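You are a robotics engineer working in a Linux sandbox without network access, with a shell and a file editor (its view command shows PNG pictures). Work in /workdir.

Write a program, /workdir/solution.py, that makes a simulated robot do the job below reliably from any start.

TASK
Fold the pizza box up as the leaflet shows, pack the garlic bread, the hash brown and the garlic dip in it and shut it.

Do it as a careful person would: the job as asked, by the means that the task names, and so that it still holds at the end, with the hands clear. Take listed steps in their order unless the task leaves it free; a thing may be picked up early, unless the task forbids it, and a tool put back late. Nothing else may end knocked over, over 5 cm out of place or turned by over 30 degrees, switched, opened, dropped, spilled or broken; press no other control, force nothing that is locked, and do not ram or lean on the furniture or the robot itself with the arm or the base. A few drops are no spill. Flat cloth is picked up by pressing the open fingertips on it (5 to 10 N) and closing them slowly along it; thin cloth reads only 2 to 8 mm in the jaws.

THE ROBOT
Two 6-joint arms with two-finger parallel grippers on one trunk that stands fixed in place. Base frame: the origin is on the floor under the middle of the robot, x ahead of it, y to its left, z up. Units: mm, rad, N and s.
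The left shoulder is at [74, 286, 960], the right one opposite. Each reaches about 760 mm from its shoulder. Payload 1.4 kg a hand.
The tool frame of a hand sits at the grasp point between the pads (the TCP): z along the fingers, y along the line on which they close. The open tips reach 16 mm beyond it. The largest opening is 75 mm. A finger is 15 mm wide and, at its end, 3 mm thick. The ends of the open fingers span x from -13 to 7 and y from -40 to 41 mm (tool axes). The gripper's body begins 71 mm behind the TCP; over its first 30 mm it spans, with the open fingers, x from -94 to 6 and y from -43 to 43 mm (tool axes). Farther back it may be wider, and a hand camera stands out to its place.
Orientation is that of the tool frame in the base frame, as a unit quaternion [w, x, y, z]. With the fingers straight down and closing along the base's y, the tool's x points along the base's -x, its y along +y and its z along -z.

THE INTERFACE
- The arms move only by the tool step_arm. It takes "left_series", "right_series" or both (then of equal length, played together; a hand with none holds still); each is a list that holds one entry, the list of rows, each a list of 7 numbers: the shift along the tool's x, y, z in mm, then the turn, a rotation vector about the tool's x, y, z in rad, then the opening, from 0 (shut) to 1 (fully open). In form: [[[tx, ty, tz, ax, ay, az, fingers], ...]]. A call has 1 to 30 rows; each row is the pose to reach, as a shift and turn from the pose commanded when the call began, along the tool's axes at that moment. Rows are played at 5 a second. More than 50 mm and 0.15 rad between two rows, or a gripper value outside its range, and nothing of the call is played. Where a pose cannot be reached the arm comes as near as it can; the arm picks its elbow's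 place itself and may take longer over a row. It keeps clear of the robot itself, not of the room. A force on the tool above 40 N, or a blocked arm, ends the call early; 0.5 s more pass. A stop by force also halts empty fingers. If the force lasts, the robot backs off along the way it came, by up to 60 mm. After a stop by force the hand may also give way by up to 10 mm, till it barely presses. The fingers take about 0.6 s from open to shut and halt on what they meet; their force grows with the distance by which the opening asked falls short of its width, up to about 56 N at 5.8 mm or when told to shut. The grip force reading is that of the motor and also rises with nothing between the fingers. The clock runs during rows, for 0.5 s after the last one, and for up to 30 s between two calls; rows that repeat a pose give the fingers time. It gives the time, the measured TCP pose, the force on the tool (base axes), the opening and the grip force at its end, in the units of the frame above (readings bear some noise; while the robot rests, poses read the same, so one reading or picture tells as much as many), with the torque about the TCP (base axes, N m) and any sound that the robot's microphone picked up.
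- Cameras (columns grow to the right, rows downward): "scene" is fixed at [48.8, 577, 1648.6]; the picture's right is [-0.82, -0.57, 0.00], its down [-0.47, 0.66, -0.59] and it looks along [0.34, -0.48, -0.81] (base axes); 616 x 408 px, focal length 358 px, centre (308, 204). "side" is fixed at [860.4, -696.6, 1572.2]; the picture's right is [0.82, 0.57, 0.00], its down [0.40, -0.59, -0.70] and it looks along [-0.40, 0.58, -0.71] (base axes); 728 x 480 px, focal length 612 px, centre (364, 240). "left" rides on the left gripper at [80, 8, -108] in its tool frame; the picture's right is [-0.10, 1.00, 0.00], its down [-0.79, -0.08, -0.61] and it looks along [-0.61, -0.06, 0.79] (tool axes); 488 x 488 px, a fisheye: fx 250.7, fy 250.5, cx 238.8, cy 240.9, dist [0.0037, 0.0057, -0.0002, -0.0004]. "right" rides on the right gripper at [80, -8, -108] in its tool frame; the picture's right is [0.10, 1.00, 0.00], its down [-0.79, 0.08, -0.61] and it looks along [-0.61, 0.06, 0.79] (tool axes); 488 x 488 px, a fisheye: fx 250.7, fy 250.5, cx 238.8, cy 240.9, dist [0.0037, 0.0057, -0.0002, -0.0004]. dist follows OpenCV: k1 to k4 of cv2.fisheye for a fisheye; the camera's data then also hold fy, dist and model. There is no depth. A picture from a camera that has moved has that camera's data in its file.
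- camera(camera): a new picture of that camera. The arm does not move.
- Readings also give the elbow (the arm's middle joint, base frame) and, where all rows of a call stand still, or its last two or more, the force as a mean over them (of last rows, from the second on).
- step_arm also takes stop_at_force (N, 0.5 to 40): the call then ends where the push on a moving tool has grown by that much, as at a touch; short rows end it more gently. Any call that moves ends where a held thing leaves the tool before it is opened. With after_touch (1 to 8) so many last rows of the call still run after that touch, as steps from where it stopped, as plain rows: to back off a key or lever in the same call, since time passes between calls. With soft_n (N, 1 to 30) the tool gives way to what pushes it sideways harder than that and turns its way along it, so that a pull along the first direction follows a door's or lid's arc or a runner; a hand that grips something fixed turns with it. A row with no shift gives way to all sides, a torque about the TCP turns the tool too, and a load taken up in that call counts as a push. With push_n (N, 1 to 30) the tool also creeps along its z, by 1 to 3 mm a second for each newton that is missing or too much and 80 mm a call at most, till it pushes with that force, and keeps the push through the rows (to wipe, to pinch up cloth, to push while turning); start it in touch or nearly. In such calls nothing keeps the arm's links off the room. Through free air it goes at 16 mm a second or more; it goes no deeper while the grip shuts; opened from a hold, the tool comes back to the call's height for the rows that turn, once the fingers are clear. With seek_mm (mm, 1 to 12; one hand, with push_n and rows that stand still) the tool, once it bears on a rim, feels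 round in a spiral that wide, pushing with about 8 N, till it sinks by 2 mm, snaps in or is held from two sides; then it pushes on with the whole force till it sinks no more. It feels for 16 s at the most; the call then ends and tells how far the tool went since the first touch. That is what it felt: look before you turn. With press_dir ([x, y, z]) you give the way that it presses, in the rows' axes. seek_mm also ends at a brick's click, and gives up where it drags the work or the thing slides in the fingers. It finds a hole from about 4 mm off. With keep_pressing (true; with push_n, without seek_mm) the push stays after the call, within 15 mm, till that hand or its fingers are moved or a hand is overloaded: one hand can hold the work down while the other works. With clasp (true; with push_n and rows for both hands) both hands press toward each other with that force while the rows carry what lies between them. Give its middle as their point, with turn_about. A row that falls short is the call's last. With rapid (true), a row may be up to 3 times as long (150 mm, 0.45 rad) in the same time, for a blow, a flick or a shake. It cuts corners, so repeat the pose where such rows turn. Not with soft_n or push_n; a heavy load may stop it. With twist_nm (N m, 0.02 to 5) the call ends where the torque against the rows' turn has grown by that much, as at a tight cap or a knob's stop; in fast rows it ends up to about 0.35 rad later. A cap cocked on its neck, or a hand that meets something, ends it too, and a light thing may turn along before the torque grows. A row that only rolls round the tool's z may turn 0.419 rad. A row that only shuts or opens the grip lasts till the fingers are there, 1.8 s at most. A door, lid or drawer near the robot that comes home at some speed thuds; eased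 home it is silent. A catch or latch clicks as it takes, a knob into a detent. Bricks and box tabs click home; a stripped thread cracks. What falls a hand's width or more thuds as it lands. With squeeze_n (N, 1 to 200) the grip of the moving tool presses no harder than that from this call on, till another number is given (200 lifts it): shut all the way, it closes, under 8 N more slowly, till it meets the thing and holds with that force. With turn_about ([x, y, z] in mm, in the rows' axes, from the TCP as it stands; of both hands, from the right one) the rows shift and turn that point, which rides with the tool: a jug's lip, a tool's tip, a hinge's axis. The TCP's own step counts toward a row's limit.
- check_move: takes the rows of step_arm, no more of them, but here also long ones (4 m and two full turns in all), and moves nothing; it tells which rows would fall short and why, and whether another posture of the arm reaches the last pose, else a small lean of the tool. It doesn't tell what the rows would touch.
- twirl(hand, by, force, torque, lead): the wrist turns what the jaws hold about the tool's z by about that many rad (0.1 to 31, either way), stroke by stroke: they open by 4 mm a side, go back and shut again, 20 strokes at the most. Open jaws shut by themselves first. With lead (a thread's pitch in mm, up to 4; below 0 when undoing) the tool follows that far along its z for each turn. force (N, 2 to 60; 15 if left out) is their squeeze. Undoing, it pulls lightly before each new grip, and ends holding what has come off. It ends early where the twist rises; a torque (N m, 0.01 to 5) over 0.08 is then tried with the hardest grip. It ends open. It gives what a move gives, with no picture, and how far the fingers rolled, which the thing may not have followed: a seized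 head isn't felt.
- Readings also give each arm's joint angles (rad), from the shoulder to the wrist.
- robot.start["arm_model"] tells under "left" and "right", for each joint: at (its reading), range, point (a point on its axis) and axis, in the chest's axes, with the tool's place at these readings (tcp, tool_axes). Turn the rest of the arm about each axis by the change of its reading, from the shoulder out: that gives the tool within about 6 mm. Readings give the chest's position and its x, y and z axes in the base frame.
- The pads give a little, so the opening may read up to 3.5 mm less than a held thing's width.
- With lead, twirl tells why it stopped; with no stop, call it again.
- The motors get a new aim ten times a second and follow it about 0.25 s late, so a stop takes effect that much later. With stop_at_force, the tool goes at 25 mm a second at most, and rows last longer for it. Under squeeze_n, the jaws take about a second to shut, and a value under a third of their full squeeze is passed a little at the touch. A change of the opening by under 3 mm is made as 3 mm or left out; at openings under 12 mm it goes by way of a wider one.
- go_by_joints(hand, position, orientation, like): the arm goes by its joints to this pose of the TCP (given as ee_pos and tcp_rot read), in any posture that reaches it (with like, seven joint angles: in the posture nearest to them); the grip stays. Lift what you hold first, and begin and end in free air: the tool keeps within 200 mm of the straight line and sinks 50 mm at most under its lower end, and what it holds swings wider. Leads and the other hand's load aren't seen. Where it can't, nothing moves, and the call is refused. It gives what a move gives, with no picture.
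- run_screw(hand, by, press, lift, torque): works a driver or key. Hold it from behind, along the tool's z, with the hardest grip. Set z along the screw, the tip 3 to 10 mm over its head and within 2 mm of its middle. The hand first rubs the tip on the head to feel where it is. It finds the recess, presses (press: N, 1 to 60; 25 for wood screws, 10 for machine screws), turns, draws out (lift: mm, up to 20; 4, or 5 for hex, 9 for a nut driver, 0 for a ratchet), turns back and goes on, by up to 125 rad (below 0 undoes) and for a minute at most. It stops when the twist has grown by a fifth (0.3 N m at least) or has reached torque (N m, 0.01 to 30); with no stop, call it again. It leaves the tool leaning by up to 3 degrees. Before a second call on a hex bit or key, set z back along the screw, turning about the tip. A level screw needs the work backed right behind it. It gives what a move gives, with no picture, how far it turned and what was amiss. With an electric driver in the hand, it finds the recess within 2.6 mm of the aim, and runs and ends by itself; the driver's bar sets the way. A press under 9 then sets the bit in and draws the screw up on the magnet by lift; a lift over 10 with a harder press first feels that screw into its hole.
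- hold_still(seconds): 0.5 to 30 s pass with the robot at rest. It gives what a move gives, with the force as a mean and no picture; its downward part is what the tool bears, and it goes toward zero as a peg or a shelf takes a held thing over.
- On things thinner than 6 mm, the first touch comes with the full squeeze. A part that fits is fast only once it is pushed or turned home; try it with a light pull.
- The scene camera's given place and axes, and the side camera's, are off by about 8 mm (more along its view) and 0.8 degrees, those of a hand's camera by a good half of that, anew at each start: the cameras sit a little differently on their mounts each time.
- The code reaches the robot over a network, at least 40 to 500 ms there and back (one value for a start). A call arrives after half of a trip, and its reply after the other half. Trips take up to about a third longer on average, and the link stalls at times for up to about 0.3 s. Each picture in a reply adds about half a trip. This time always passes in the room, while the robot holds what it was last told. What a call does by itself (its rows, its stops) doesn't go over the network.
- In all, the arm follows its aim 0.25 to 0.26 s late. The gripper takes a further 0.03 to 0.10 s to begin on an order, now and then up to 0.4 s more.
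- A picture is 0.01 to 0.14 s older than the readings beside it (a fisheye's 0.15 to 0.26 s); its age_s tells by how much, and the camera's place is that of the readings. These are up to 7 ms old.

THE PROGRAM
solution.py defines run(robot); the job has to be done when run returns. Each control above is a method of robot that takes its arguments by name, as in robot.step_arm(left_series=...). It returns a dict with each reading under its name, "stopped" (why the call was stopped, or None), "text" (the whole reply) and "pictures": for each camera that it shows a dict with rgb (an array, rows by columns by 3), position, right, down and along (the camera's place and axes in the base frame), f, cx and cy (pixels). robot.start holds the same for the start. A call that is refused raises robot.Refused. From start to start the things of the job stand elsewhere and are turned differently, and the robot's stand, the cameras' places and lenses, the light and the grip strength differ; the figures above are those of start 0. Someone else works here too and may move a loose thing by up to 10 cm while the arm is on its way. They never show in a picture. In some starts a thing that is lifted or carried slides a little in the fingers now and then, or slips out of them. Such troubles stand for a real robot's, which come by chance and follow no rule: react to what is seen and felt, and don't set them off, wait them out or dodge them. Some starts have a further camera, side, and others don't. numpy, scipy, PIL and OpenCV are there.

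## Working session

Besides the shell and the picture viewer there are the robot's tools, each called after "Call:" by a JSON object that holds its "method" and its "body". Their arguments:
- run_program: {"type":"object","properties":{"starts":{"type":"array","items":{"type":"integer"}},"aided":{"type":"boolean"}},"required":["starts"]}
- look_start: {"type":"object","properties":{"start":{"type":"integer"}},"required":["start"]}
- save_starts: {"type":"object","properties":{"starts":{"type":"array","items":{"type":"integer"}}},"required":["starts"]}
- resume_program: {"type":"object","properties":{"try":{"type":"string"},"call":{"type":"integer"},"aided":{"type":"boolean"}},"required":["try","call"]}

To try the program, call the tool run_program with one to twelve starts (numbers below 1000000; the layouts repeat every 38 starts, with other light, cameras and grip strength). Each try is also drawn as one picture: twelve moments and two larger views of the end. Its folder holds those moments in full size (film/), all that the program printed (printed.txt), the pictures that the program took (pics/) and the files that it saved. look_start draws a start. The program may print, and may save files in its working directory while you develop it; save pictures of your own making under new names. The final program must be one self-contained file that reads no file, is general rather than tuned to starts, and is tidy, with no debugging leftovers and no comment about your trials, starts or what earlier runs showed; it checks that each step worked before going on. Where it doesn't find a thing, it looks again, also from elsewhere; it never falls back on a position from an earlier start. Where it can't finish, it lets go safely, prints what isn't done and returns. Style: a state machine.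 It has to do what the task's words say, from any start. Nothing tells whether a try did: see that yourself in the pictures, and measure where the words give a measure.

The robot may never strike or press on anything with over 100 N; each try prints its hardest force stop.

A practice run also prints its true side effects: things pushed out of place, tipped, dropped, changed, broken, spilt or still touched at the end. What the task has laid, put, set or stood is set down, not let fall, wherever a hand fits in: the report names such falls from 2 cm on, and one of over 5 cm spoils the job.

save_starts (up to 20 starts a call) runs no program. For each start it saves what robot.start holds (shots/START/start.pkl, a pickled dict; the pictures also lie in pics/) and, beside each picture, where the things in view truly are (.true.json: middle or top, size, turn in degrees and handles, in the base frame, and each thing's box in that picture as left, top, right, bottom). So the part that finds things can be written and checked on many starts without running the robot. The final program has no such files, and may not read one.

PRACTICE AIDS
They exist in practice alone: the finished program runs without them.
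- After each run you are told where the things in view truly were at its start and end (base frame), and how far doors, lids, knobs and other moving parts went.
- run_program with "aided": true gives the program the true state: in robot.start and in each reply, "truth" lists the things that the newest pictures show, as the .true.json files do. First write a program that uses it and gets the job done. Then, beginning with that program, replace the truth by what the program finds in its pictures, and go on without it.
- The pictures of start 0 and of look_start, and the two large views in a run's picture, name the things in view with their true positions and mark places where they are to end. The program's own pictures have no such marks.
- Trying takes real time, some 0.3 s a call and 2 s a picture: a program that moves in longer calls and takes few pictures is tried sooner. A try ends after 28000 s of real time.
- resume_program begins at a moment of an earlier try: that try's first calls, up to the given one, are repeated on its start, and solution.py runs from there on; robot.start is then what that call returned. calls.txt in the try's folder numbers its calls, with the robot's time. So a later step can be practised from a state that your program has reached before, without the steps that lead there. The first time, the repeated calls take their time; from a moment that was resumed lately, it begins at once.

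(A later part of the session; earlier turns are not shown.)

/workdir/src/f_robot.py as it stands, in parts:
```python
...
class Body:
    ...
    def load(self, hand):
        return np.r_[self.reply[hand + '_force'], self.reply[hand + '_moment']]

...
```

Call:
{"method": "run_program", "body": {"starts": [9,15], "aided": true}}

```text
start 9: the program ran to its end; ended at 884 s after 266 calls; force stops 0; side effects: none; picture: runs/067_start9/film.png
truly, at the start (base frame, mm): pizza box middle [438.0, 237.0, 741.0], turned 33.0 degrees; garlic bread middle [419.0, -239.0, 760.0], turned 163.0 degrees; pizza box inside top [437.0, 239.0, 743.0], turned 33.0 degrees; hash brown middle [461.0, -159.0, 759.0], turned 153.0 degrees; garlic dip middle [472.0, -74.0, 764.0], turned 171.0 degrees; pizza box left side middle [333.0, 168.0, 741.0], turned to 0.0 degrees (shut 90.0, open 0.0); pizza box left back ear middle [262.0, 277.0, 741.0], turned to 0.0 degrees (shut 90.0, open 0.0); pizza box back wall middle [366.0, 347.0, 741.0], turned to -0.0 degrees (shut 90.0, open 0.0); pizza box left front ear middle [406.0, 58.0, 741.0], turned to 0.0 degrees (shut 90.0, open 0.0); pizza box front wall middle [510.0, 128.0, 741.0], turned to -0.0 degrees (shut 90.0, open 0.0); pizza box wall top middle [525.0, 105.0, 741.0], turned to 0.0 degrees (shut 90.0, open 0.0); pizza box left lid wing middle [198.0, 390.0, 741.0], turned to 0.0 degrees (shut 90.0, open 0.0); pizza box right side middle [543.0, 307.0, 741.0], turned to 0.0 degrees (shut 90.0, open 0.0); pizza box lid middle [297.0, 452.0, 741.0], turned to -0.0 degrees (shut 90.0, open 0.0); pizza box right back ear middle [471.0, 415.0, 741.0], turned to 0.0 degrees (shut 90.0, open 0.0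); pizza box inner wall middle [540.0, 83.0, 741.0], turned to 0.0 degrees (shut 90.0, open 0.0)
truly, at the end (base frame, mm): pizza box middle [388.0, 161.0, 741.0], turned -10.0 degrees; garlic bread middle [430.0, 148.0, 753.0], turned -100.0 degrees; pizza box inside top [388.0, 163.0, 743.0], turned -10.0 degrees; hash brown middle [351.0, 192.0, 752.0], turned -97.0 degrees; garlic dip middle [340.0, 125.0, 757.0], turned -168.0 degrees; pizza box left lid wing middle [308.0, 264.0, 875.0], turned to 91.9 degrees (shut 90.0, open 0.0); pizza box lid middle [406.0, 266.0, 877.0], turned to 54.0 degrees (shut 90.0, open 0.0); pizza box lid flap middle [398.0, 219.0, 979.0], turned to 60.0 degrees (shut 90.0, open 0.0); pizza box left back ear middle [332.0, 277.0, 766.0], turned to 86.4 degrees (shut 90.0, open 0.0); pizza box back wall middle [409.0, 280.0, 761.0], turned to 52.5 degrees (shut 90.0, open 0.0); pizza box right lid wing middle [498.0, 231.0, 875.0], turned to 91.3 degrees (shut 90.0, open 0.0); pizza box left side middle [288.0, 178.0, 766.0], turned to 89.0 degrees (shut 90.0, open 0.0); pizza box right back ear middle [480.0, 251.0, 766.0], turned to 86.4 degrees (shut 90.0, open 0.0); order board middle [450.0, -160.0, 745.0], turned 159.0 degrees
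truly, parts that move: pizza box left side turns from 90 (shut) to 0 (open) degrees: 0 at the start, -0.1 to 134.3 on the way, 89 at the end; pizza box left back ear turns from 90 (shut) to 0 (open) degrees: 0 at the start, -0.7 to 138.2 on the way, 86.4 at the end; pizza box back wall turns from 90 (shut) to 0 (open) degrees: -0 at the start, -0.2 to 90.5 on the way, 52.5 at the end; pizza box left front ear turns from 90 (shut) to 0 (open) degrees: 0 at the start, 0 to 148.6 on the way, 89.6 at the end; pizza box front wall turns from 90 (shut) to 0 (open) degrees: -0 at the start, -2.1 to 90.5 on the way, 89.5 at the end; pizza box wall top turns from 90 (shut) to 0 (open) degrees: 0 at the start, 0 to 91.8 on the way, 82.1 at the end; pizza box left lid wing turns from 90 (shut) to 0 (open) degrees: 0 at the start, 0 to 154.6 on the way, 91.9 at the end; pizza box right side turns from 90 (shut) to 0 (open) degrees: 0 at the start, -0.2 to 150.2 on the way, 88.8 at the end
fold the flap: there is no room for the hands
The box is folded, packed and shut.

start 15: the program ran to its end; ended at 757 s after 244 calls; force stops 1, the hardest at 40 N; side effects: none; picture: runs/067_start15/film.png
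truly, at the start (base frame, mm): pizza box middle [411.0, 174.0, 741.0], turned -16.0 degrees; garlic bread middle [358.0, -179.0, 760.0], turned 38.0 degrees; pizza box inside top [411.0, 176.0, 743.0], turned -16.0 degrees; hash brown middle [399.0, -260.0, 759.0], turned 28.0 degrees; garlic dip middle [462.0, -318.0, 764.0], turned 46.0 degrees; order board middle [405.0, -250.0, 745.0], turned 34.0 degrees; pizza box left front ear middle [254.0, 80.0, 741.0], turned to -0.0 degrees (shut 90.0, open 0.0); pizza box front wall middle [376.0, 48.0, 741.0], turned to -0.0 degrees (shut 90.0, open 0.0); pizza box wall top middle [368.0, 22.0, 741.0], turned to 0.0 degrees (shut 90.0, open 0.0); pizza box inner wall middle [361.0, -4.0, 741.0], turned to 0.0 degrees (shut 90.0, open 0.0); pizza box left side middle [290.0, 208.0, 741.0], turned to 0.0 degrees (shut 90.0, open 0.0); pizza box right front ear middle [496.0, 13.0, 741.0], turned to -0.0 degrees (shut 90.0, open 0.0); pizza box left back ear middle [325.0, 333.0, 741.0], turned to 0.0 degrees (shut 90.0, open 0.0); pizza box right side middle [532.0, 140.0, 741.0], turned to 0.0 degrees (shut 90.0, open 0.0); pizza box back wall middle [446.0, 300.0, 741.0], turned to -0.0 degrees (shut 90.0, open 0.0); pizza box right back ear middle [567.0, 266.0, 741.0], turned to 0.0 degrees (shut 90.0, open 0.0)
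truly, at the end (base frame, mm): pizza box middle [377.0, 132.0, 741.0], turned -15.0 degrees; pizza box inside top [377.0, 134.0, 743.0], turned -15.0 degrees; order board middle [405.0, -250.0, 745.0], turned 33.0 degrees; pizza box left back ear middle [332.0, 252.0, 766.0], turned to 89.5 degrees (shut 90.0, open 0.0); pizza box back wall middle [405.0, 236.0, 766.0], turned to 87.5 degrees (shut 90.0, open 0.0); pizza box left lid wing middle [285.0, 162.0, 767.0], turned to 92.5 degrees (shut 90.0, open 0.0); pizza box left side middle [279.0, 159.0, 766.0], turned to 89.6 degrees (shut 90.0, open 0.0); pizza box lid middle [379.0, 139.0, 786.0], turned to 94.4 degrees (shut 90.0, open 0.0)
truly, parts that move: pizza box left front ear turns from 90 (shut) to 0 (open) degrees: -0 at the start, -0 to 149.7 on the way, 89.6 at the end; pizza box front wall turns from 90 (shut) to 0 (open) degrees: -0 at the start, -1.7 to 90.6 on the way, 89.4 at the end; pizza box wall top turns from 90 (shut) to 0 (open) degrees: 0 at the start, 0 to 97.5 on the way, 85.3 at the end; pizza box inner wall turns from 90 (shut) to 0 (open) degrees: 0 at the start, 0 to 110.2 on the way, 93.8 at the end; pizza box left side turns from 90 (shut) to 0 (open) degrees: 0 at the start, -0.1 to 133.3 on the way, 89.6 at the end; pizza box right front ear turns from 90 (shut) to 0 (open) degrees: -0 at the start, -37.5 to 136.9 on the way, 89.6 at the end; pizza box left back ear turns from 90 (shut) to 0 (open) degrees: 0 at the start, -0.4 to 138.6 on the way, 89.5 at the end; pizza box right side turns from 90 (shut) to 0 (open) degrees: 0 at the start, -0.1 to 150.1 on the way, 89 at the end
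roll the front wall over: the right arm stopped: stopped in row 2 (right hand): the force on the tool passed its limit at 40 N (the readings are from after the stop); the commanded pose is now the measured one
The box is folded, packed and shut.
```

```bash
cd /workdir; dev/lg 067_9 "raise the back"; echo ------; dev/lg 067_15 "roll the"
```

```text
== raise the back wall #1 @165 t=550
   plan RaiseBack 88 50 25 (30, -215, 15)  m10
   look @167 left ok 0.71 84 [ 0.2 -1.6  0.6] top 92/84 inner 88/95
   width floor 8.7 [-0.5 -0.7  1. ] off [-4.8 -5.7 -9.8] s-=91 s+=90 fe-=90 fe+=90 be-=80 be+=79 front=90 top=83 inner=97 box 378 178 -5 0
   width floor 8.7 [ 0.2 -0.5  3.2] off [ -2.8 -12.6  -1.1] s-=89 s+=89 fe-=90 fe+=90 be-=88 be+=88 front=90 top=80 inner=100 back=75 lid=16 box 391 60 4 91
   look @172 left ok 0.65 88 [-0.9 -2.8 -0.3] top 92/82 inner 88/97 lid 7/16
   -> s-=89 s+=89 fe-=90 fe+=90 be-=82 be+=82 front=89 top=82 inner=97 back=25 lid=16 box 389 178 -6 0
== take the box up #1 @172 t=575
   plan TakeBox  m10
   look @174 left ok 0.67 137 [ 0.6 -2.  -0.2] top 91/82 inner 88/97 lid 8/16
   width side wall 2.2 [0.6 0.1 1. ] off [ 5.4 -1.3 -4.1] s-=89 s+=89 fe-=90 fe+=90 be-=82 be+=82 front=89 top=82 inner=97 back=25 lid=16 box 391 177 -7 0
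   -> s-=89 s+=89 fe-=90 fe+=90 be-=82 be+=82 front=89 top=82 inner=97 back=25 lid=16 box 391 177 -7 0
== fold the first wing #1 @175 t=585
   plan FoldWing 157 10 at [ 400.  215. -213.   20.] m10
   plan Carry 410 0  m10
   plan FoldWing 157 10  m6
   look @179 right ok 0.52 72 [-2.3 -1.8  0.5] top 91/82 inner 87/97 lid 6/16
   width wing- 1.7 [-0.1  0.   0. ] off [-0.4  1.6 -0.9] s-=89 s+=89 fe-=90 fe+=90 be-=81 be+=81 front=90 top=82 inner=97 back=24 lid=8 box 390 211 -212 23
   width wing- 1.7 [ 0.  -0.3 -1.4] off [-0.1  2.1  0.4] s-=89 s+=89 fe-=90 fe+=90 be-=81 be+=81 front=90 top=82 inner=97 back=24 lid=8 flap=-9 w-=155 box 391 210 -211 23
   look @184 right ok 0.68 130 [-4.1 -4.8  0.3] top 91/82 inner 87/97
   -> s-=89 s+=89 fe-=90 fe+=90 be-=82 be+=81 front=90 top=82 inner=97 back=25 lid=8 w-=92 box 390 210 -212 23
== fold the second wing #1 @184 t=624
   plan FoldWing 157 10 at [ 415.  215. -197.   20.] m10
   plan Carry 330 0  m10
   plan FoldWing 157 10  m10
   width wing+ 1.7 [ 0.   0.6 -0.3] off [-0.4 -0.3 -0. ] s-=90 s+=89 fe-=90 fe+=90 be-=83 be+=81 front=90 top=82 inner=97 back=25 lid=8 w-=92 box 413 211 -198 22
   width wing+ 1.7 [ 0.   0.2 -0.1] off [-4.2  0.3  0.6] s-=90 s+=89 fe-=90 fe+=90 be-=83 be+=81 front=90 top=82 inner=97 back=23 lid=10 flap=-6 w-=92 w+=153 box 412 211 -198 22
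   -> s-=90 s+=89 fe-=90 fe+=90 be-=83 be+=81 front=90 top=82 inner=97 back=23 lid=10 w-=92 w+=92 box 412 210 -198 22
== put the box down #1 @193 t=663
   plan PutBox at [365. 175. -15.   0.] m10
   plan Carry 430 0  m10
   plan PutBox  m10
   look @198 left ok 0.58 108 [ 0.6 -1.7  0.1] top 90/82 inner 86/97 lid 5/10
   -> s-=89 s+=89 fe-=90 fe+=90 be-=82 be+=81 front=90 top=82 inner=97 back=23 lid=10 w-=92 w+=92 box 368 172 -16 0
== fold the flap #1 @198 t=680
   plan FoldFlap 50 0 -1 20 0 at [385. 175.  -7.   0.] m10
   plan FoldFlap 50 0 -1 20 0 at [385. 175.  -7.   0.] m10
   look @206 left ok 0.64 74 [ 2.1 -1.5  0.8] top 90/82 inner 85/97 lid 5/10
   plan FoldFlap 50 0 -1 20 0 at [385. 175.  -7.   0.] m10
   look @208 left ok 0.72 81 [ 1.3 -2.   0.5] top 91/82 inner 85/97 lid 5/10
   plan FoldFlap NONE
   FAIL there is no room for the hands | s-=89 s+=89 fe-=90 fe+=90 be-=82 be+=81 front=90 top=82 inner=97 back=23 lid=10 w-=92 w+=92 box 378 172 -13 0
   look @213 left ok 0.62 89 [ 1.2 -2.4  0.6] top 91/82 inner 85/97
   -> s-=89 s+=89 fe-=90 fe+=90 be-=82 be+=81 front=90 top=82 inner=97 back=23 lid=9 w-=92 w+=91 box 378 172 -13 0
== fold the flap #2 @213 t=722
   plan FoldFlap 50 0 -1 20 0 at [385. 175.  -7.   0.] m10
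   plan FoldFlap 50 0 -1 20 0 at [385. 175.  -7.   0.] m10
   plan FoldFlap 50 0 -1 20 0  m7
   width flap 2.0 [ 0.2  0.9 -0.5] off [2.3 1.4 5.6] s-=89 s+=89 fe-=90 fe+=90 be-=81 be+=81 front=90 top=82 inner=97 back=23 lid=10 flap=17 w-=92 w+=91 box 387 174 -10 0
   width flap 2.2 [ 1.2  0.3 -0.5] off [-2.  -3.5  0.7] s-=89 s+=89 fe-=90 fe+=90 be-=81 be+=80 front=90 top=82 inner=97 back=22 lid=11 flap=129 w-=92 w+=91 box 387 162 -10 0
   -> s-=89 s+=89 fe-=90 fe+=90 be-=81 be+=80 front=90 top=82 inner=97 back=22 lid=10 flap=75 w-=92 w+=91 box 386 166 -10 0
== set the box ready #1 @228 t=773
   plan Align -1 24  m10
   -> s-=89 s+=89 fe-=90 fe+=90 be-=81 be+=80 front=90 top=82 inner=97 back=22 lid=10 flap=75 w-=92 w+=91 box 386 166 -10 0
== pack the garlic bread #1 @228 t=773
   plan Pack 0 38 0 0 90  m5
   width garlic bread 40.9 [ 1.1  1.5 -0.8] off [-5.1 -3.1 -2.3] s-=89 s+=89 fe-=90 fe+=90 be-=81 be+=80 front=90 top=82 inner=97 back=22 lid=10 flap=75 w-=92 w+=91 box 386 166 -10 0
   width garlic bread 40.3 [-2.4 -2.5 -0.6] off [ 7.   1.4 -0.5] s-=89 s+=89 fe-=90 fe+=90 be-=81 be+=80 front=90 top=82 inner=97 back=22 lid=10 flap=75 w-=92 w+=91 box 386 166 -10 0
   -> s-=89 s+=89 fe-=90 fe+=90 be-=81 be+=80 front=89 top=82 inner=97 back=22 lid=10 flap=75 w-=92 w+=91 box 386 166 -10 0
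== pack the hash brown #1 @236 t=796
   plan Pack 0 30 0 0 90  m6
   width hash brown 47.0 [-1.6 -0.6  0.9] off [-4.1 -3.5 -2.8] s-=89 s+=89 fe-=90 fe+=90 be-=81 be+=80 front=89 top=82 inner=97 back=22 lid=10 flap=75 w-=92 w+=91 box 386 166 -10 0
   width hash brown 47.3 [ 0.6 -0.2 -0.1] off [4.4 2.4 0.3] s-=89 s+=89 fe-=90 fe+=90 be-=81 be+=80 front=89 top=82 inner=97 back=22 lid=10 flap=75 w-=92 w+=91 box 386 166 -10 0
   -> s-=89 s+=89 fe-=90 fe+=90 be-=81 be+=80 front=89 top=82 inner=97 back=22 lid=10 flap=75 w-=92 w+=91 box 386 166 -10 0
== pack the garlic dip #1 @243 t=816
   plan Pack 60 22 0 0 90  m7
   width garlic dip 51.8 [0.  0.1 0. ] off [ 2.9 -1.2 -3.3] s-=89 s+=89 fe-=90 fe+=90 be-=81 be+=80 front=89 top=82 inner=97 back=22 lid=10 flap=75 w-=92 w+=91 box 386 166 -10 0
   width garlic dip 51.8 [-1.5 -1.3 -0.4] off [ 5.5  1.9 -1.2] s-=89 s+=89 fe-=90 fe+=90 be-=81 be+=80 front=89 top=82 inner=97 back=22 lid=10 flap=75 w-=92 w+=91 box 386 166 -10 0
   look @248 right ok 0.70 119 [ 1.3 -0.2  0.2] top 92/82 inner 85/97
   -> s-=89 s+=89 fe-=90 fe+=90 be-=81 be+=80 front=89 top=82 inner=97 back=22 lid=10 flap=75 w-=92 w+=91 box 386 166 -10 0
== shut the lid #1 @250 t=834
   plan Shut -1 24  m10
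   look @253 right ok 0.59 150 [0.9 0.4 0.2] top 92/82 inner 84/97
   look @263 left ok 0.44 83 wide [2.5 3.6 1. ] top 92/82 inner 84/97 back 85/90 lid 97/60 flap 86/60
   -> s-=89 s+=89 fe-=90 fe+=90 be-=89 be+=80 front=90 top=82 inner=97 back=90 lid=60 flap=60 w-=92 w+=91 box 388 161 -10 0
END t=884 s-=89 s+=89 fe-=90 fe+=90 be-=86 be+=86 front=90 top=82 inner=97 back=52 lid=54 flap=60 w-=92 w+=91 box 388 161 -10 0 [43.6 -5.5 13. ] [-41.8  24.1  12. ] [-41.  -43.8  17. ]
------
== roll the front wall over #1 @137 t=421
   plan RollFront -1 -1 55  m10
   width side wall 1.9 [ 0.5 -0.2 -0.8] off [-0.1 -0.6  1.3] s-=84 s+=83 fe-=87 fe+=80 be-=80 be+=79 front=22 top=53 box 368 172 -11 0
   SOUND @149 heard: click, click
   width rolled front wall 9.4 [-0.5 -0.2 15.2] off [-2.2 -0.1 -1.7] s-=91 s+=90 fe-=90 fe+=90 be-=80 be+=79 front=90 top=84 inner=97 box 370 173 -11 0
   FAIL the right arm stopped: stopped in row 2 (right hand): force at 40 N  | s-=91 s+=90 fe-=90 fe+=90 be-=80 be+=79 front=89 top=83 inner=96 box 370 174 -11 0
   look @155 left ok 0.67 87 [-2.8 -0.5  1.2] top 76/83
   -> s-=91 s+=90 fe-=90 fe+=90 be-=80 be+=79 front=89 top=83 inner=96 box 370 174 -11 0
== press the tabs home #1 @155 t=471
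   plan PressRim 1 8  m10
   look @161 left ok 0.76 70 [-2.3 -0.8  1. ] top 92/87
   -> s-=91 s+=90 fe-=90 fe+=90 be-=80 be+=79 front=89 top=87 inner=92 box 370 174 -11 0
== raise the back wall #1 @161 t=487
   plan RaiseBack 88 50 25 (30, -215, 15)  m10
   width floor 8.9 [ 0.6 -2.3  1.5] off [-6.2 -5.6 -4. ] s-=91 s+=90 fe-=90 fe+=90 be-=80 be+=79 front=90 top=86 inner=95 box 369 170 -11 0
   width floor 8.9 [0.7 1.1 3.3] off [-7.7 -8.3 -0.1] s-=89 s+=89 fe-=90 fe+=90 be-=89 be+=89 front=90 top=84 inner=96 back=82 lid=9 box 393 55 3 90
   look @168 left ok 0.59 80 [-3.4 -0.9  1.1] top 91/85 inner 87/94
   -> s-=89 s+=89 fe-=90 fe+=90 be-=83 be+=83 front=89 top=85 inner=94 back=28 lid=9 box 374 172 -11 0
== take the box up #1 @168 t=511
   plan TakeBox  m10
   width side wall 2.2 [ 0.2 -0.2  0.8] off [ 3.7 -3.6 -4.4] s-=89 s+=89 fe-=90 fe+=90 be-=83 be+=82 front=89 top=85 inner=94 back=27 lid=9 box 379 171 -11 0
   -> s-=89 s+=89 fe-=90 fe+=90 be-=83 be+=82 front=89 top=85 inner=94 back=27 lid=9 box 379 171 -11 0
== fold the first wing #1 @171 t=520
   plan FoldWing 157 10 at [ 400.  215. -213.   20.] m10
   plan Carry 350 0  m10
   plan FoldWing 157 10  m10
   width wing- 1.9 [-1.3 -0.1  0.1] off [2.7 0.4 1. ] s-=89 s+=89 fe-=90 fe+=90 be-=82 be+=82 front=89 top=85 inner=94 back=28 lid=7 box 400 219 -212 20
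   width wing- 1.9 [ 0.4 -1.4 -0.5] off [0.5 4.4 1.4] s-=89 s+=89 fe-=90 fe+=90 be-=82 be+=82 front=89 top=85 inner=94 back=27 lid=6 flap=-16 w-=156 box 399 220 -213 20
   look @180 right ok 0.70 125 [-7.4 -1.6  0.3] top 91/85 inner 87/94 flap -0/-5
   -> s-=89 s+=89 fe-=90 fe+=90 be-=82 be+=83 front=89 top=85 inner=94 back=28 lid=6 flap=-5 w-=93 box 400 219 -212 20
== fold the second wing #1 @180 t=556
   plan FoldWing 157 10 at [ 415.  215. -197.   20.] m10
   plan Carry 330 0  m10
   plan FoldWing 157 10  m10
   look @184 right ok 0.55 82 [-6.3 -0.7  0.8] top 91/85 inner 87/94
   width wing+ 1.9 [ 0.4 -0.5  0.1] off [-1.4  1.7  2.2] s-=89 s+=89 fe-=90 fe+=90 be-=83 be+=82 front=89 top=85 inner=94 back=27 lid=6 flap=-5 w-=93 box 416 217 -198 20
   width wing+ 1.9 [ 0.9  0.2 -0.2] off [-0.8 -1.8  2.7] s-=90 s+=89 fe-=90 fe+=90 be-=83 be+=82 front=89 top=85 inner=94 back=27 lid=6 flap=-10 w-=93 w+=154 box 416 217 -198 20
   -> s-=90 s+=89 fe-=90 fe+=90 be-=83 be+=82 front=89 top=85 inner=94 back=27 lid=6 flap=-5 w-=93 w+=92 box 417 216 -198 20
== put the box down #1 @189 t=594
   plan PutBox at [365. 145. -15.   0.] m10
   plan Carry 350 0  m10
   plan PutBox  m10
   look @194 left ok 0.53 94 wide [-0.   0.5  0.7] inner 86/94 lid 1/6
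   -> s-=89 s+=89 fe-=90 fe+=90 be-=83 be+=82 front=89 top=85 inner=94 back=25 lid=6 flap=-5 w-=93 w+=92 box 372 142 -16 0
== fold the flap #1 @194 t=610
   plan FoldFlap 50 0 -1 20 0 at [365. 115. -15.   0.] m10
   look @196 left ok 0.61 69 [0.6 1.2 0.9] inner 86/94 lid 1/6
   plan FoldFlap 50 0 -1 20 0  m10
   look @200 left NO 0.40 69 wide [-0.1  0.6  1.3] inner 86/94 lid 1/6
   look @201 scene ok 0.72 236 [-3.6  3.1  0.9] fe+ 84/90 inner 86/94
   width flap 1.9 [0.  0.3 0.8] off [4.9 2.6 0.7] s-=89 s+=89 fe-=90 fe+=90 be-=82 be+=81 front=89 top=85 inner=94 back=24 lid=7 flap=18 w-=93 w+=92 box 370 132 -16 1
   width flap 1.9 [ 0.   0.2 -0.3] off [ 1.9 -4.6  0.6] s-=89 s+=89 fe-=90 fe+=90 be-=82 be+=81 front=89 top=85 inner=94 back=23 lid=8 flap=130 w-=93 w+=92 box 377 131 -15 1
   -> s-=89 s+=89 fe-=90 fe+=90 be-=82 be+=81 front=89 top=85 inner=94 back=23 lid=6 flap=77 w-=93 w+=92 box 377 131 -15 0
== set the box ready #1 @206 t=651
   plan Align -1 24  m10
   -> s-=89 s+=89 fe-=90 fe+=90 be-=82 be+=81 front=89 top=85 inner=94 back=23 lid=6 flap=77 w-=93 w+=92 box 377 131 -15 0
== pack the garlic bread #1 @206 t=651
   plan Pack 0 22 0 0 90  m6
   width garlic bread 45.8 [-0.2 -0.5  0.1] off [ 2.1 -1.1  0. ] s-=89 s+=89 fe-=90 fe+=90 be-=82 be+=81 front=89 top=85 inner=94 back=23 lid=6 flap=77 w-=93 w+=92 box 377 131 -15 0
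   width garlic bread 40.3 [-1.5 -0.9 -0.7] off [1.8 3.  2.6] s-=89 s+=89 fe-=90 fe+=90 be-=82 be+=81 front=89 top=85 inner=94 back=23 lid=6 flap=77 w-=93 w+=92 box 377 131 -15 0
   look @212 right ok 0.57 77 [-2.8 -1.7  0.2] fe+ 84/90 inner 85/94
   -> s-=89 s+=89 fe-=90 fe+=90 be-=82 be+=81 front=89 top=85 inner=94 back=23 lid=6 flap=77 w-=93 w+=92 box 377 131 -15 0
== pack the hash brown #1 @214 t=671
   plan Pack 0 22 0 0 90  m5
   width hash brown 46.8 [ 0.4 -0.5 -0.2] off [ 0.4  0.9 -0. ] s-=89 s+=89 fe-=90 fe+=90 be-=82 be+=81 front=89 top=85 inner=94 back=23 lid=6 flap=77 w-=93 w+=92 box 377 131 -15 0
   width hash brown 46.8 [ 2.3  3.9 -1.6] off [-2.1 -2.9  2.1] s-=89 s+=89 fe-=90 fe+=90 be-=82 be+=81 front=89 top=85 inner=94 back=23 lid=6 flap=77 w-=93 w+=92 box 377 131 -15 0
   look @219 right ok 0.52 59 wide [-3.1 -1.8  0.2] fe+ 84/90 inner 85/94
   -> s-=89 s+=89 fe-=90 fe+=90 be-=82 be+=81 front=89 top=85 inner=94 back=23 lid=6 flap=77 w-=93 w+=92 box 377 131 -15 0
== pack the garlic dip #1 @221 t=691
   plan Pack 0 22 0 0 90  m6
   width garlic dip 51.1 [-0.2 -0.1  0.7] off [1.  1.5 0.7] s-=89 s+=89 fe-=90 fe+=90 be-=82 be+=81 front=89 top=85 inner=94 back=23 lid=6 flap=77 w-=93 w+=92 box 377 131 -15 0
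   width garlic dip 51.1 [-0.6 -1.6  0.4] off [1.9 0.5 1.4] s-=89 s+=89 fe-=90 fe+=90 be-=82 be+=81 front=89 top=85 inner=94 back=23 lid=6 flap=77 w-=93 w+=92 box 377 131 -15 0
   look @226 right ok 0.62 106 [-2.8  0.7  0.2] fe+ 84/90 top 90/85 inner 85/94
   -> s-=89 s+=89 fe-=90 fe+=90 be-=82 be+=81 front=89 top=85 inner=94 back=23 lid=6 flap=77 w-=93 w+=92 box 377 131 -15 0
== shut the lid #1 @228 t=712
   plan Shut -1 24  m10
   look @241 left ok 0.63 121 [-0.9  1.2  0.6] fe+ 84/90 inner 85/94
   -> s-=90 s+=89 fe-=90 fe+=90 be-=90 be+=81 front=89 top=85 inner=94 back=88 lid=94 flap=85 w-=92 w+=92 box 377 132 -15 0
END t=756 s-=90 s+=89 fe-=90 fe+=90 be-=90 be+=90 front=89 top=85 inner=94 back=88 lid=94 flap=85 w-=92 w+=92 box 377 132 -15 0 [41.9  1.9 13. ] [-39.7  40.1  12. ] [-41.  -44.1  17. ]
```

View /workdir/runs/067_start9/film.png

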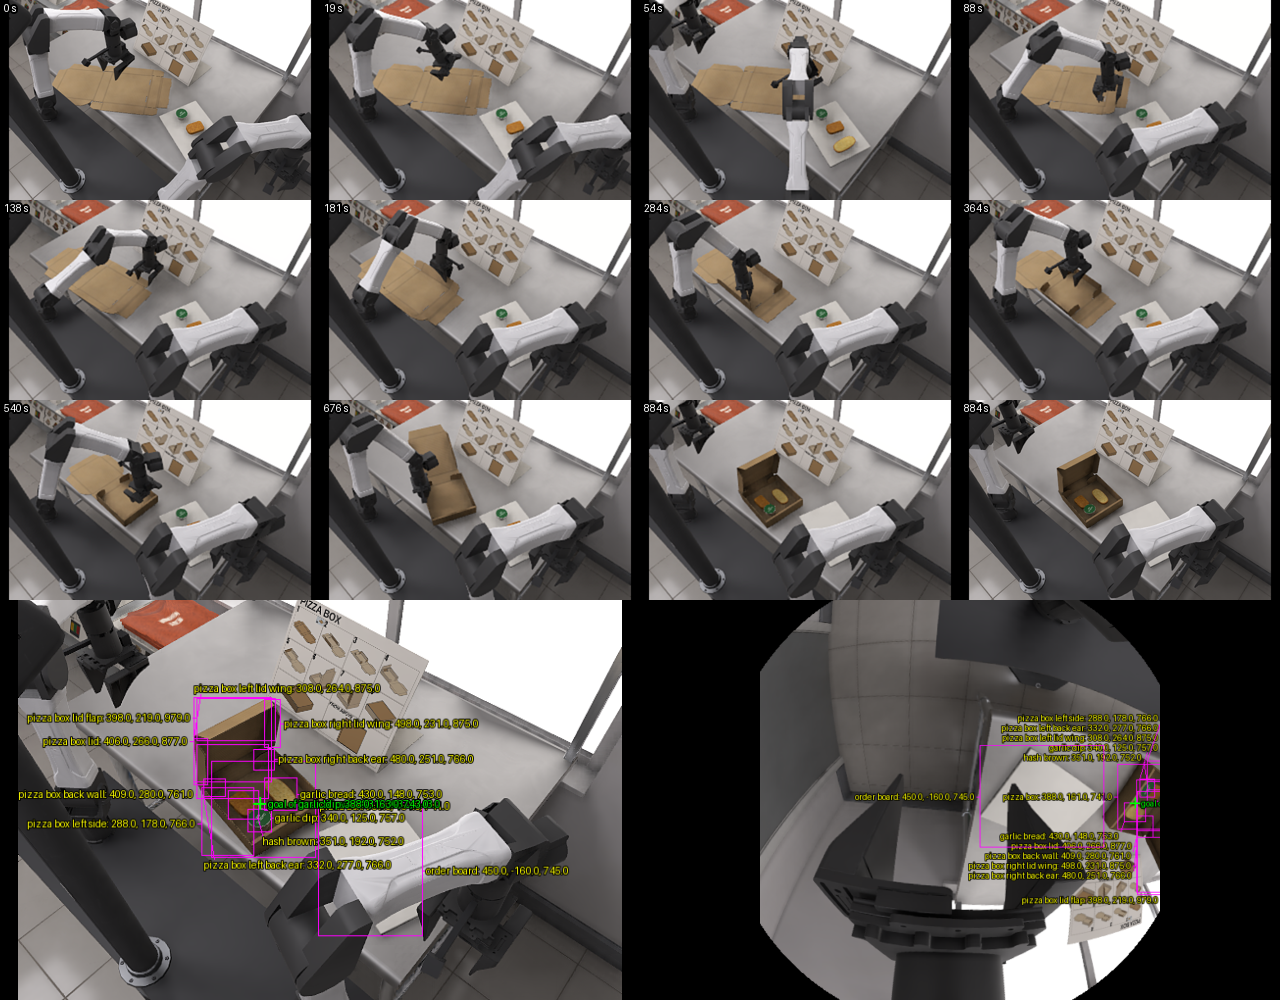

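```bash
cd /workdir && dev/lg 067_9 "crease the" "raise the back"; cat > dev/calls.py <<'E'
import sys,pickle,glob,numpy as np
np.set_printoptions(suppress=True,precision=1,linewidth=200)
r,s=sys.argv[1].split('_'); a,b=int(sys.argv[2]),int(sys.argv[3])
f=(glob.glob(f'/workdir/runs/{r}_start{s}/log.pkl') or glob.glob(f'/workdir/runs/{r}*/log.pkl'))[0]
TN={'left side':'s-','right side':'s+','left front ear':'fe-','right front ear':'fe+','left back ear':'be-','right back ear':'be+','front wall':'front','wall top':'top','inner wall':'inner','back wall':'back','lid':'lid','lid flap':'flap','left lid wing':'w-','right lid wing':'w+'}
names=sys.argv[4].split(',') if len(sys.argv)>4 else list(TN.values())
for e in pickle.load(open(f,'rb'))['log']:
    if a<=e['n']<=b:
        kw,R,T=e['kw'],e['reply'],e['true']; h='left' if 'left_series' in kw else 'right' if 'right_series' in kw else None
        s=' '.join('%s=%.0f'%(v,T['pizza box '+k]['now']) for k,v in TN.items() if v in names and 'pizza box '+k in T)
        B=T.get('pizza box'); s+=' box %.0f %.0f %.0f %.1f %.0f'%(*B['centre'],B['yaw'],B['tilt']) if B else ''
        print(e['n'],'t%.0f'%R.get('t',0),e['name'],kw.get('camera',''),*((h,len(kw[h+'_series'][0]),np.array(R[h+'_ee_pos']).round(),'w%.1f'%R[h+'_gripper_width'],np.array(R[h+'_force'])) if h else ()),s,'STOP' if R.get('stopped') else '')
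E
python3 dev/calls.py 067_9 250 266 back,lid,flap,w-,w+,top; python3 dev/calls.py 067_15 228 244 back,lid,flap,w-,w+,top; ls runs/067_start9/pics | tail -12; ls runs/067_start9/film
```

```text
== crease the rim #1 @125 t=401
   plan CreaseRim 1 -45 (-25, -65, -6) at [345. 245.  16.   0.] m5 39s
   plan CreaseRim 1 -45 (-25, -65, -6)  m5
   width top 2.2 [-0.7 -0.4  0.3] off [-0.4  0.  -0.2] s-=79 s+=87 fe-=88 fe+=86 be-=80 be+=79 front=40 box 339 249 12 0
   width top 2.2 [1.4 2.  8.2] off [-0.9 12.1 -8.7] s-=79 s+=87 fe-=87 fe+=86 be-=80 be+=79 front=16 top=89 inner=5 box 315 198 5 0
   -> s-=79 s+=87 fe-=87 fe+=86 be-=80 be+=79 front=28 top=51 box 313 188 6 0
== roll the front wall over #1 @138 t=472
   plan RollFront -1 -1 55 at [382. 185.  -6.   0.] m9
   plan RollFront -1 -1 55  m9
   width side wall 2.0 [0.2 0.3 2.1] off [-0.5 -1.6 -0.4] s-=84 s+=87 fe-=87 fe+=86 be-=80 be+=79 front=28 top=51 box 379 188 -4 0
   SOUND @155 heard: click, click
   width rolled front wall 9.2 [-1.  -0.3 14.2] off [-0.5 -3.   1.4] s-=91 s+=90 fe-=90 fe+=90 be-=80 be+=79 front=90 top=83 inner=98 box 378 186 -5 0
   -> s-=91 s+=90 fe-=90 fe+=90 be-=80 be+=79 front=90 top=82 inner=97 box 378 184 -5 0
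== press the tabs home #1 @158 t=527
   plan PressRim 1 8  m10
   look @165 left ok 0.66 62 [ 0.7 -1.4  0.7] top 92/84 inner 88/95
   -> s-=91 s+=90 fe-=90 fe+=90 be-=80 be+=79 front=89 top=84 inner=95 box 378 184 -5 0
250 t0 camera right top=82 back=22 lid=10 flap=75 w-=92 w+=91 box 386 166 741 -10.0 0 
251 t840 step_arm  right 18 [ 249. -396. 1007.] w75.0 [ 0.6 -0.1  0.5] top=82 back=22 lid=10 flap=75 w-=92 w+=91 box 386 166 741 -10.0 0 
252 t844 step_arm  right 15 [371.  66. 862.] w30.2 [-1.7 -0.5 -0.1] top=82 back=22 lid=10 flap=75 w-=92 w+=91 box 386 166 741 -10.0 0 
253 t0 camera right top=82 back=22 lid=10 flap=75 w-=92 w+=91 box 386 166 741 -10.0 0 
254 t848 step_arm  right 9 [368.  51. 800.] w0.0 [ 0.4 -1.2 16.1] top=82 back=22 lid=10 flap=75 w-=92 w+=91 box 386 166 741 -10.0 0 
255 t851 step_arm  left 9 [414. 523. 860.] w0.0 [ 0.8  0.2 -0.1] top=82 back=22 lid=10 flap=75 w-=92 w+=91 box 386 166 741 -10.0 0 
256 t856 step_arm  left 20 [349. 184. 855.] w0.0 [0.1 1.1 2.1] top=82 back=90 lid=67 flap=75 w-=92 w+=91 box 386 166 741 -10.0 0 
257 t858 step_arm  right 5 [368.  51. 800.] w8.1 [-1.1 -2.2 10.9] top=82 back=90 lid=67 flap=75 w-=92 w+=91 box 386 168 741 -10.0 0 
258 t860 step_arm  left 6 [348. 182. 832.] w0.0 [-0.6  3.8  8.7] top=82 back=90 lid=78 flap=82 w-=92 w+=91 box 386 168 741 -10.0 0 
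259 t862 step_arm  right 5 [361.  -3. 876.] w8.1 [1.3 0.3 0.1] top=82 back=90 lid=79 flap=76 w-=92 w+=91 box 386 168 741 -10.0 0 
260 t864 step_arm  left 4 [350. 179. 815.] w0.0 [ 1.7 -1.4  7.2] top=82 back=90 lid=86 flap=42 w-=92 w+=91 box 388 161 741 -10.0 0 
261 t870 hold_still  top=82 back=90 lid=87 flap=39 w-=92 w+=91 box 388 161 741 -10.0 0 
262 t872 step_arm  left 5 [350. 183. 905.] w0.0 [ 0.1 -0.9 -0.5] top=82 back=90 lid=60 flap=60 w-=92 w+=91 box 388 161 741 -10.0 0 
263 t0 camera left top=82 back=90 lid=60 flap=60 w-=92 w+=91 box 388 161 741 -10.0 0 
264 t881 step_arm  right 13 [ 247. -397. 1007.] w75.0 [ 0.2  0.  -0.1] top=82 back=80 lid=60 flap=60 w-=92 w+=91 box 388 161 741 -10.0 0 
265 t884 step_arm  left 9 [257. 486. 994.] w75.0 [ 0.   0.5 -0.4] top=82 back=52 lid=54 flap=60 w-=92 w+=91 box 388 161 741 -10.0 0 
266 t0 camera scene top=82 back=52 lid=54 flap=60 w-=92 w+=91 box 388 161 741 -10.0 0 
228 t0 camera right top=85 back=23 lid=6 flap=77 w-=93 w+=92 box 377 131 741 -15.0 0 
229 t716 step_arm  right 17 [ 249. -396.  996.] w74.9 [ 1.8 -0.4  1.1] top=85 back=23 lid=6 flap=77 w-=93 w+=92 box 377 131 741 -15.0 0 
230 t720 step_arm  right 14 [355.  41. 863.] w30.2 [-1.1 -0.7  0. ] top=85 back=23 lid=6 flap=77 w-=93 w+=92 box 377 131 741 -15.0 0 
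231 t0 camera right top=85 back=23 lid=6 flap=77 w-=93 w+=92 box 377 131 741 -15.0 0 
232 t724 step_arm  right 9 [350.  29. 804.] w0.0 [-0.6 -5.2 23. ] top=85 back=23 lid=6 flap=77 w-=93 w+=92 box 377 131 741 -15.0 0 
233 t727 step_arm  left 9 [435. 497. 852.] w0.0 [0.2 0.2 0.3] top=85 back=23 lid=6 flap=77 w-=93 w+=92 box 377 131 741 -15.0 0 
234 t732 step_arm  left 20 [344. 150. 851.] w0.0 [ 0.1 -0.4  1.1] top=85 back=90 lid=68 flap=76 w-=93 w+=92 box 377 132 741 -15.0 0 
235 t734 step_arm  right 5 [352.  36. 807.] w7.4 [-0.7 -3.2 17.3] top=85 back=90 lid=68 flap=93 w-=93 w+=92 box 377 131 741 -15.0 0 
236 t736 step_arm  left 6 [343. 150. 828.] w0.0 [-1.1  0.5  2.4] top=85 back=89 lid=81 flap=104 w-=93 w+=92 box 377 131 741 -15.0 0 
237 t737 step_arm  right 5 [336. -30. 875.] w7.9 [1.5 1.4 0.1] top=85 back=87 lid=84 flap=91 w-=93 w+=92 box 377 131 741 -15.0 0 
238 t739 step_arm  left 4 [342. 156. 805.] w0.0 [-0.1 -1.1  4.3] top=85 back=88 lid=94 flap=85 w-=92 w+=92 box 377 132 741 -15.0 0 
239 t746 hold_still  top=85 back=88 lid=94 flap=85 w-=92 w+=92 box 377 132 741 -15.0 0 
240 t748 step_arm  left 5 [343. 154. 899.] w0.0 [-0.3  0.5 -0.6] top=85 back=88 lid=94 flap=85 w-=92 w+=92 box 377 132 741 -15.0 0 
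241 t0 camera left top=85 back=88 lid=94 flap=85 w-=92 w+=92 box 377 132 741 -15.0 0 
242 t753 step_arm  right 11 [ 251. -397.  996.] w74.9 [ 0.7  1.2 -0.1] top=85 back=88 lid=94 flap=85 w-=92 w+=92 box 377 132 741 -15.0 0 
243 t756 step_arm  left 10 [258. 489. 993.] w74.9 [-1.2 -1.5 -1.1] top=85 back=88 lid=94 flap=85 w-=92 w+=92 box 377 132 741 -15.0 0 
244 t0 camera scene top=85 back=88 lid=94 flap=85 w-=92 w+=92 box 377 132 741 -15.0 0 
290_right.json
290_right.png
293_right.json
293_right.png
295_right.json
295_right.png
299_right.json
299_right.png
309_left.json
309_left.png
313_scene.json
313_scene.png
00_0s.png
01_19s.png
02_54s.png
03_88s.png
04_138s.png
05_181s.png
06_284s.png
07_364s.png
08_540s.png
09_676s.png
10_884s.png
11_884s.png
```

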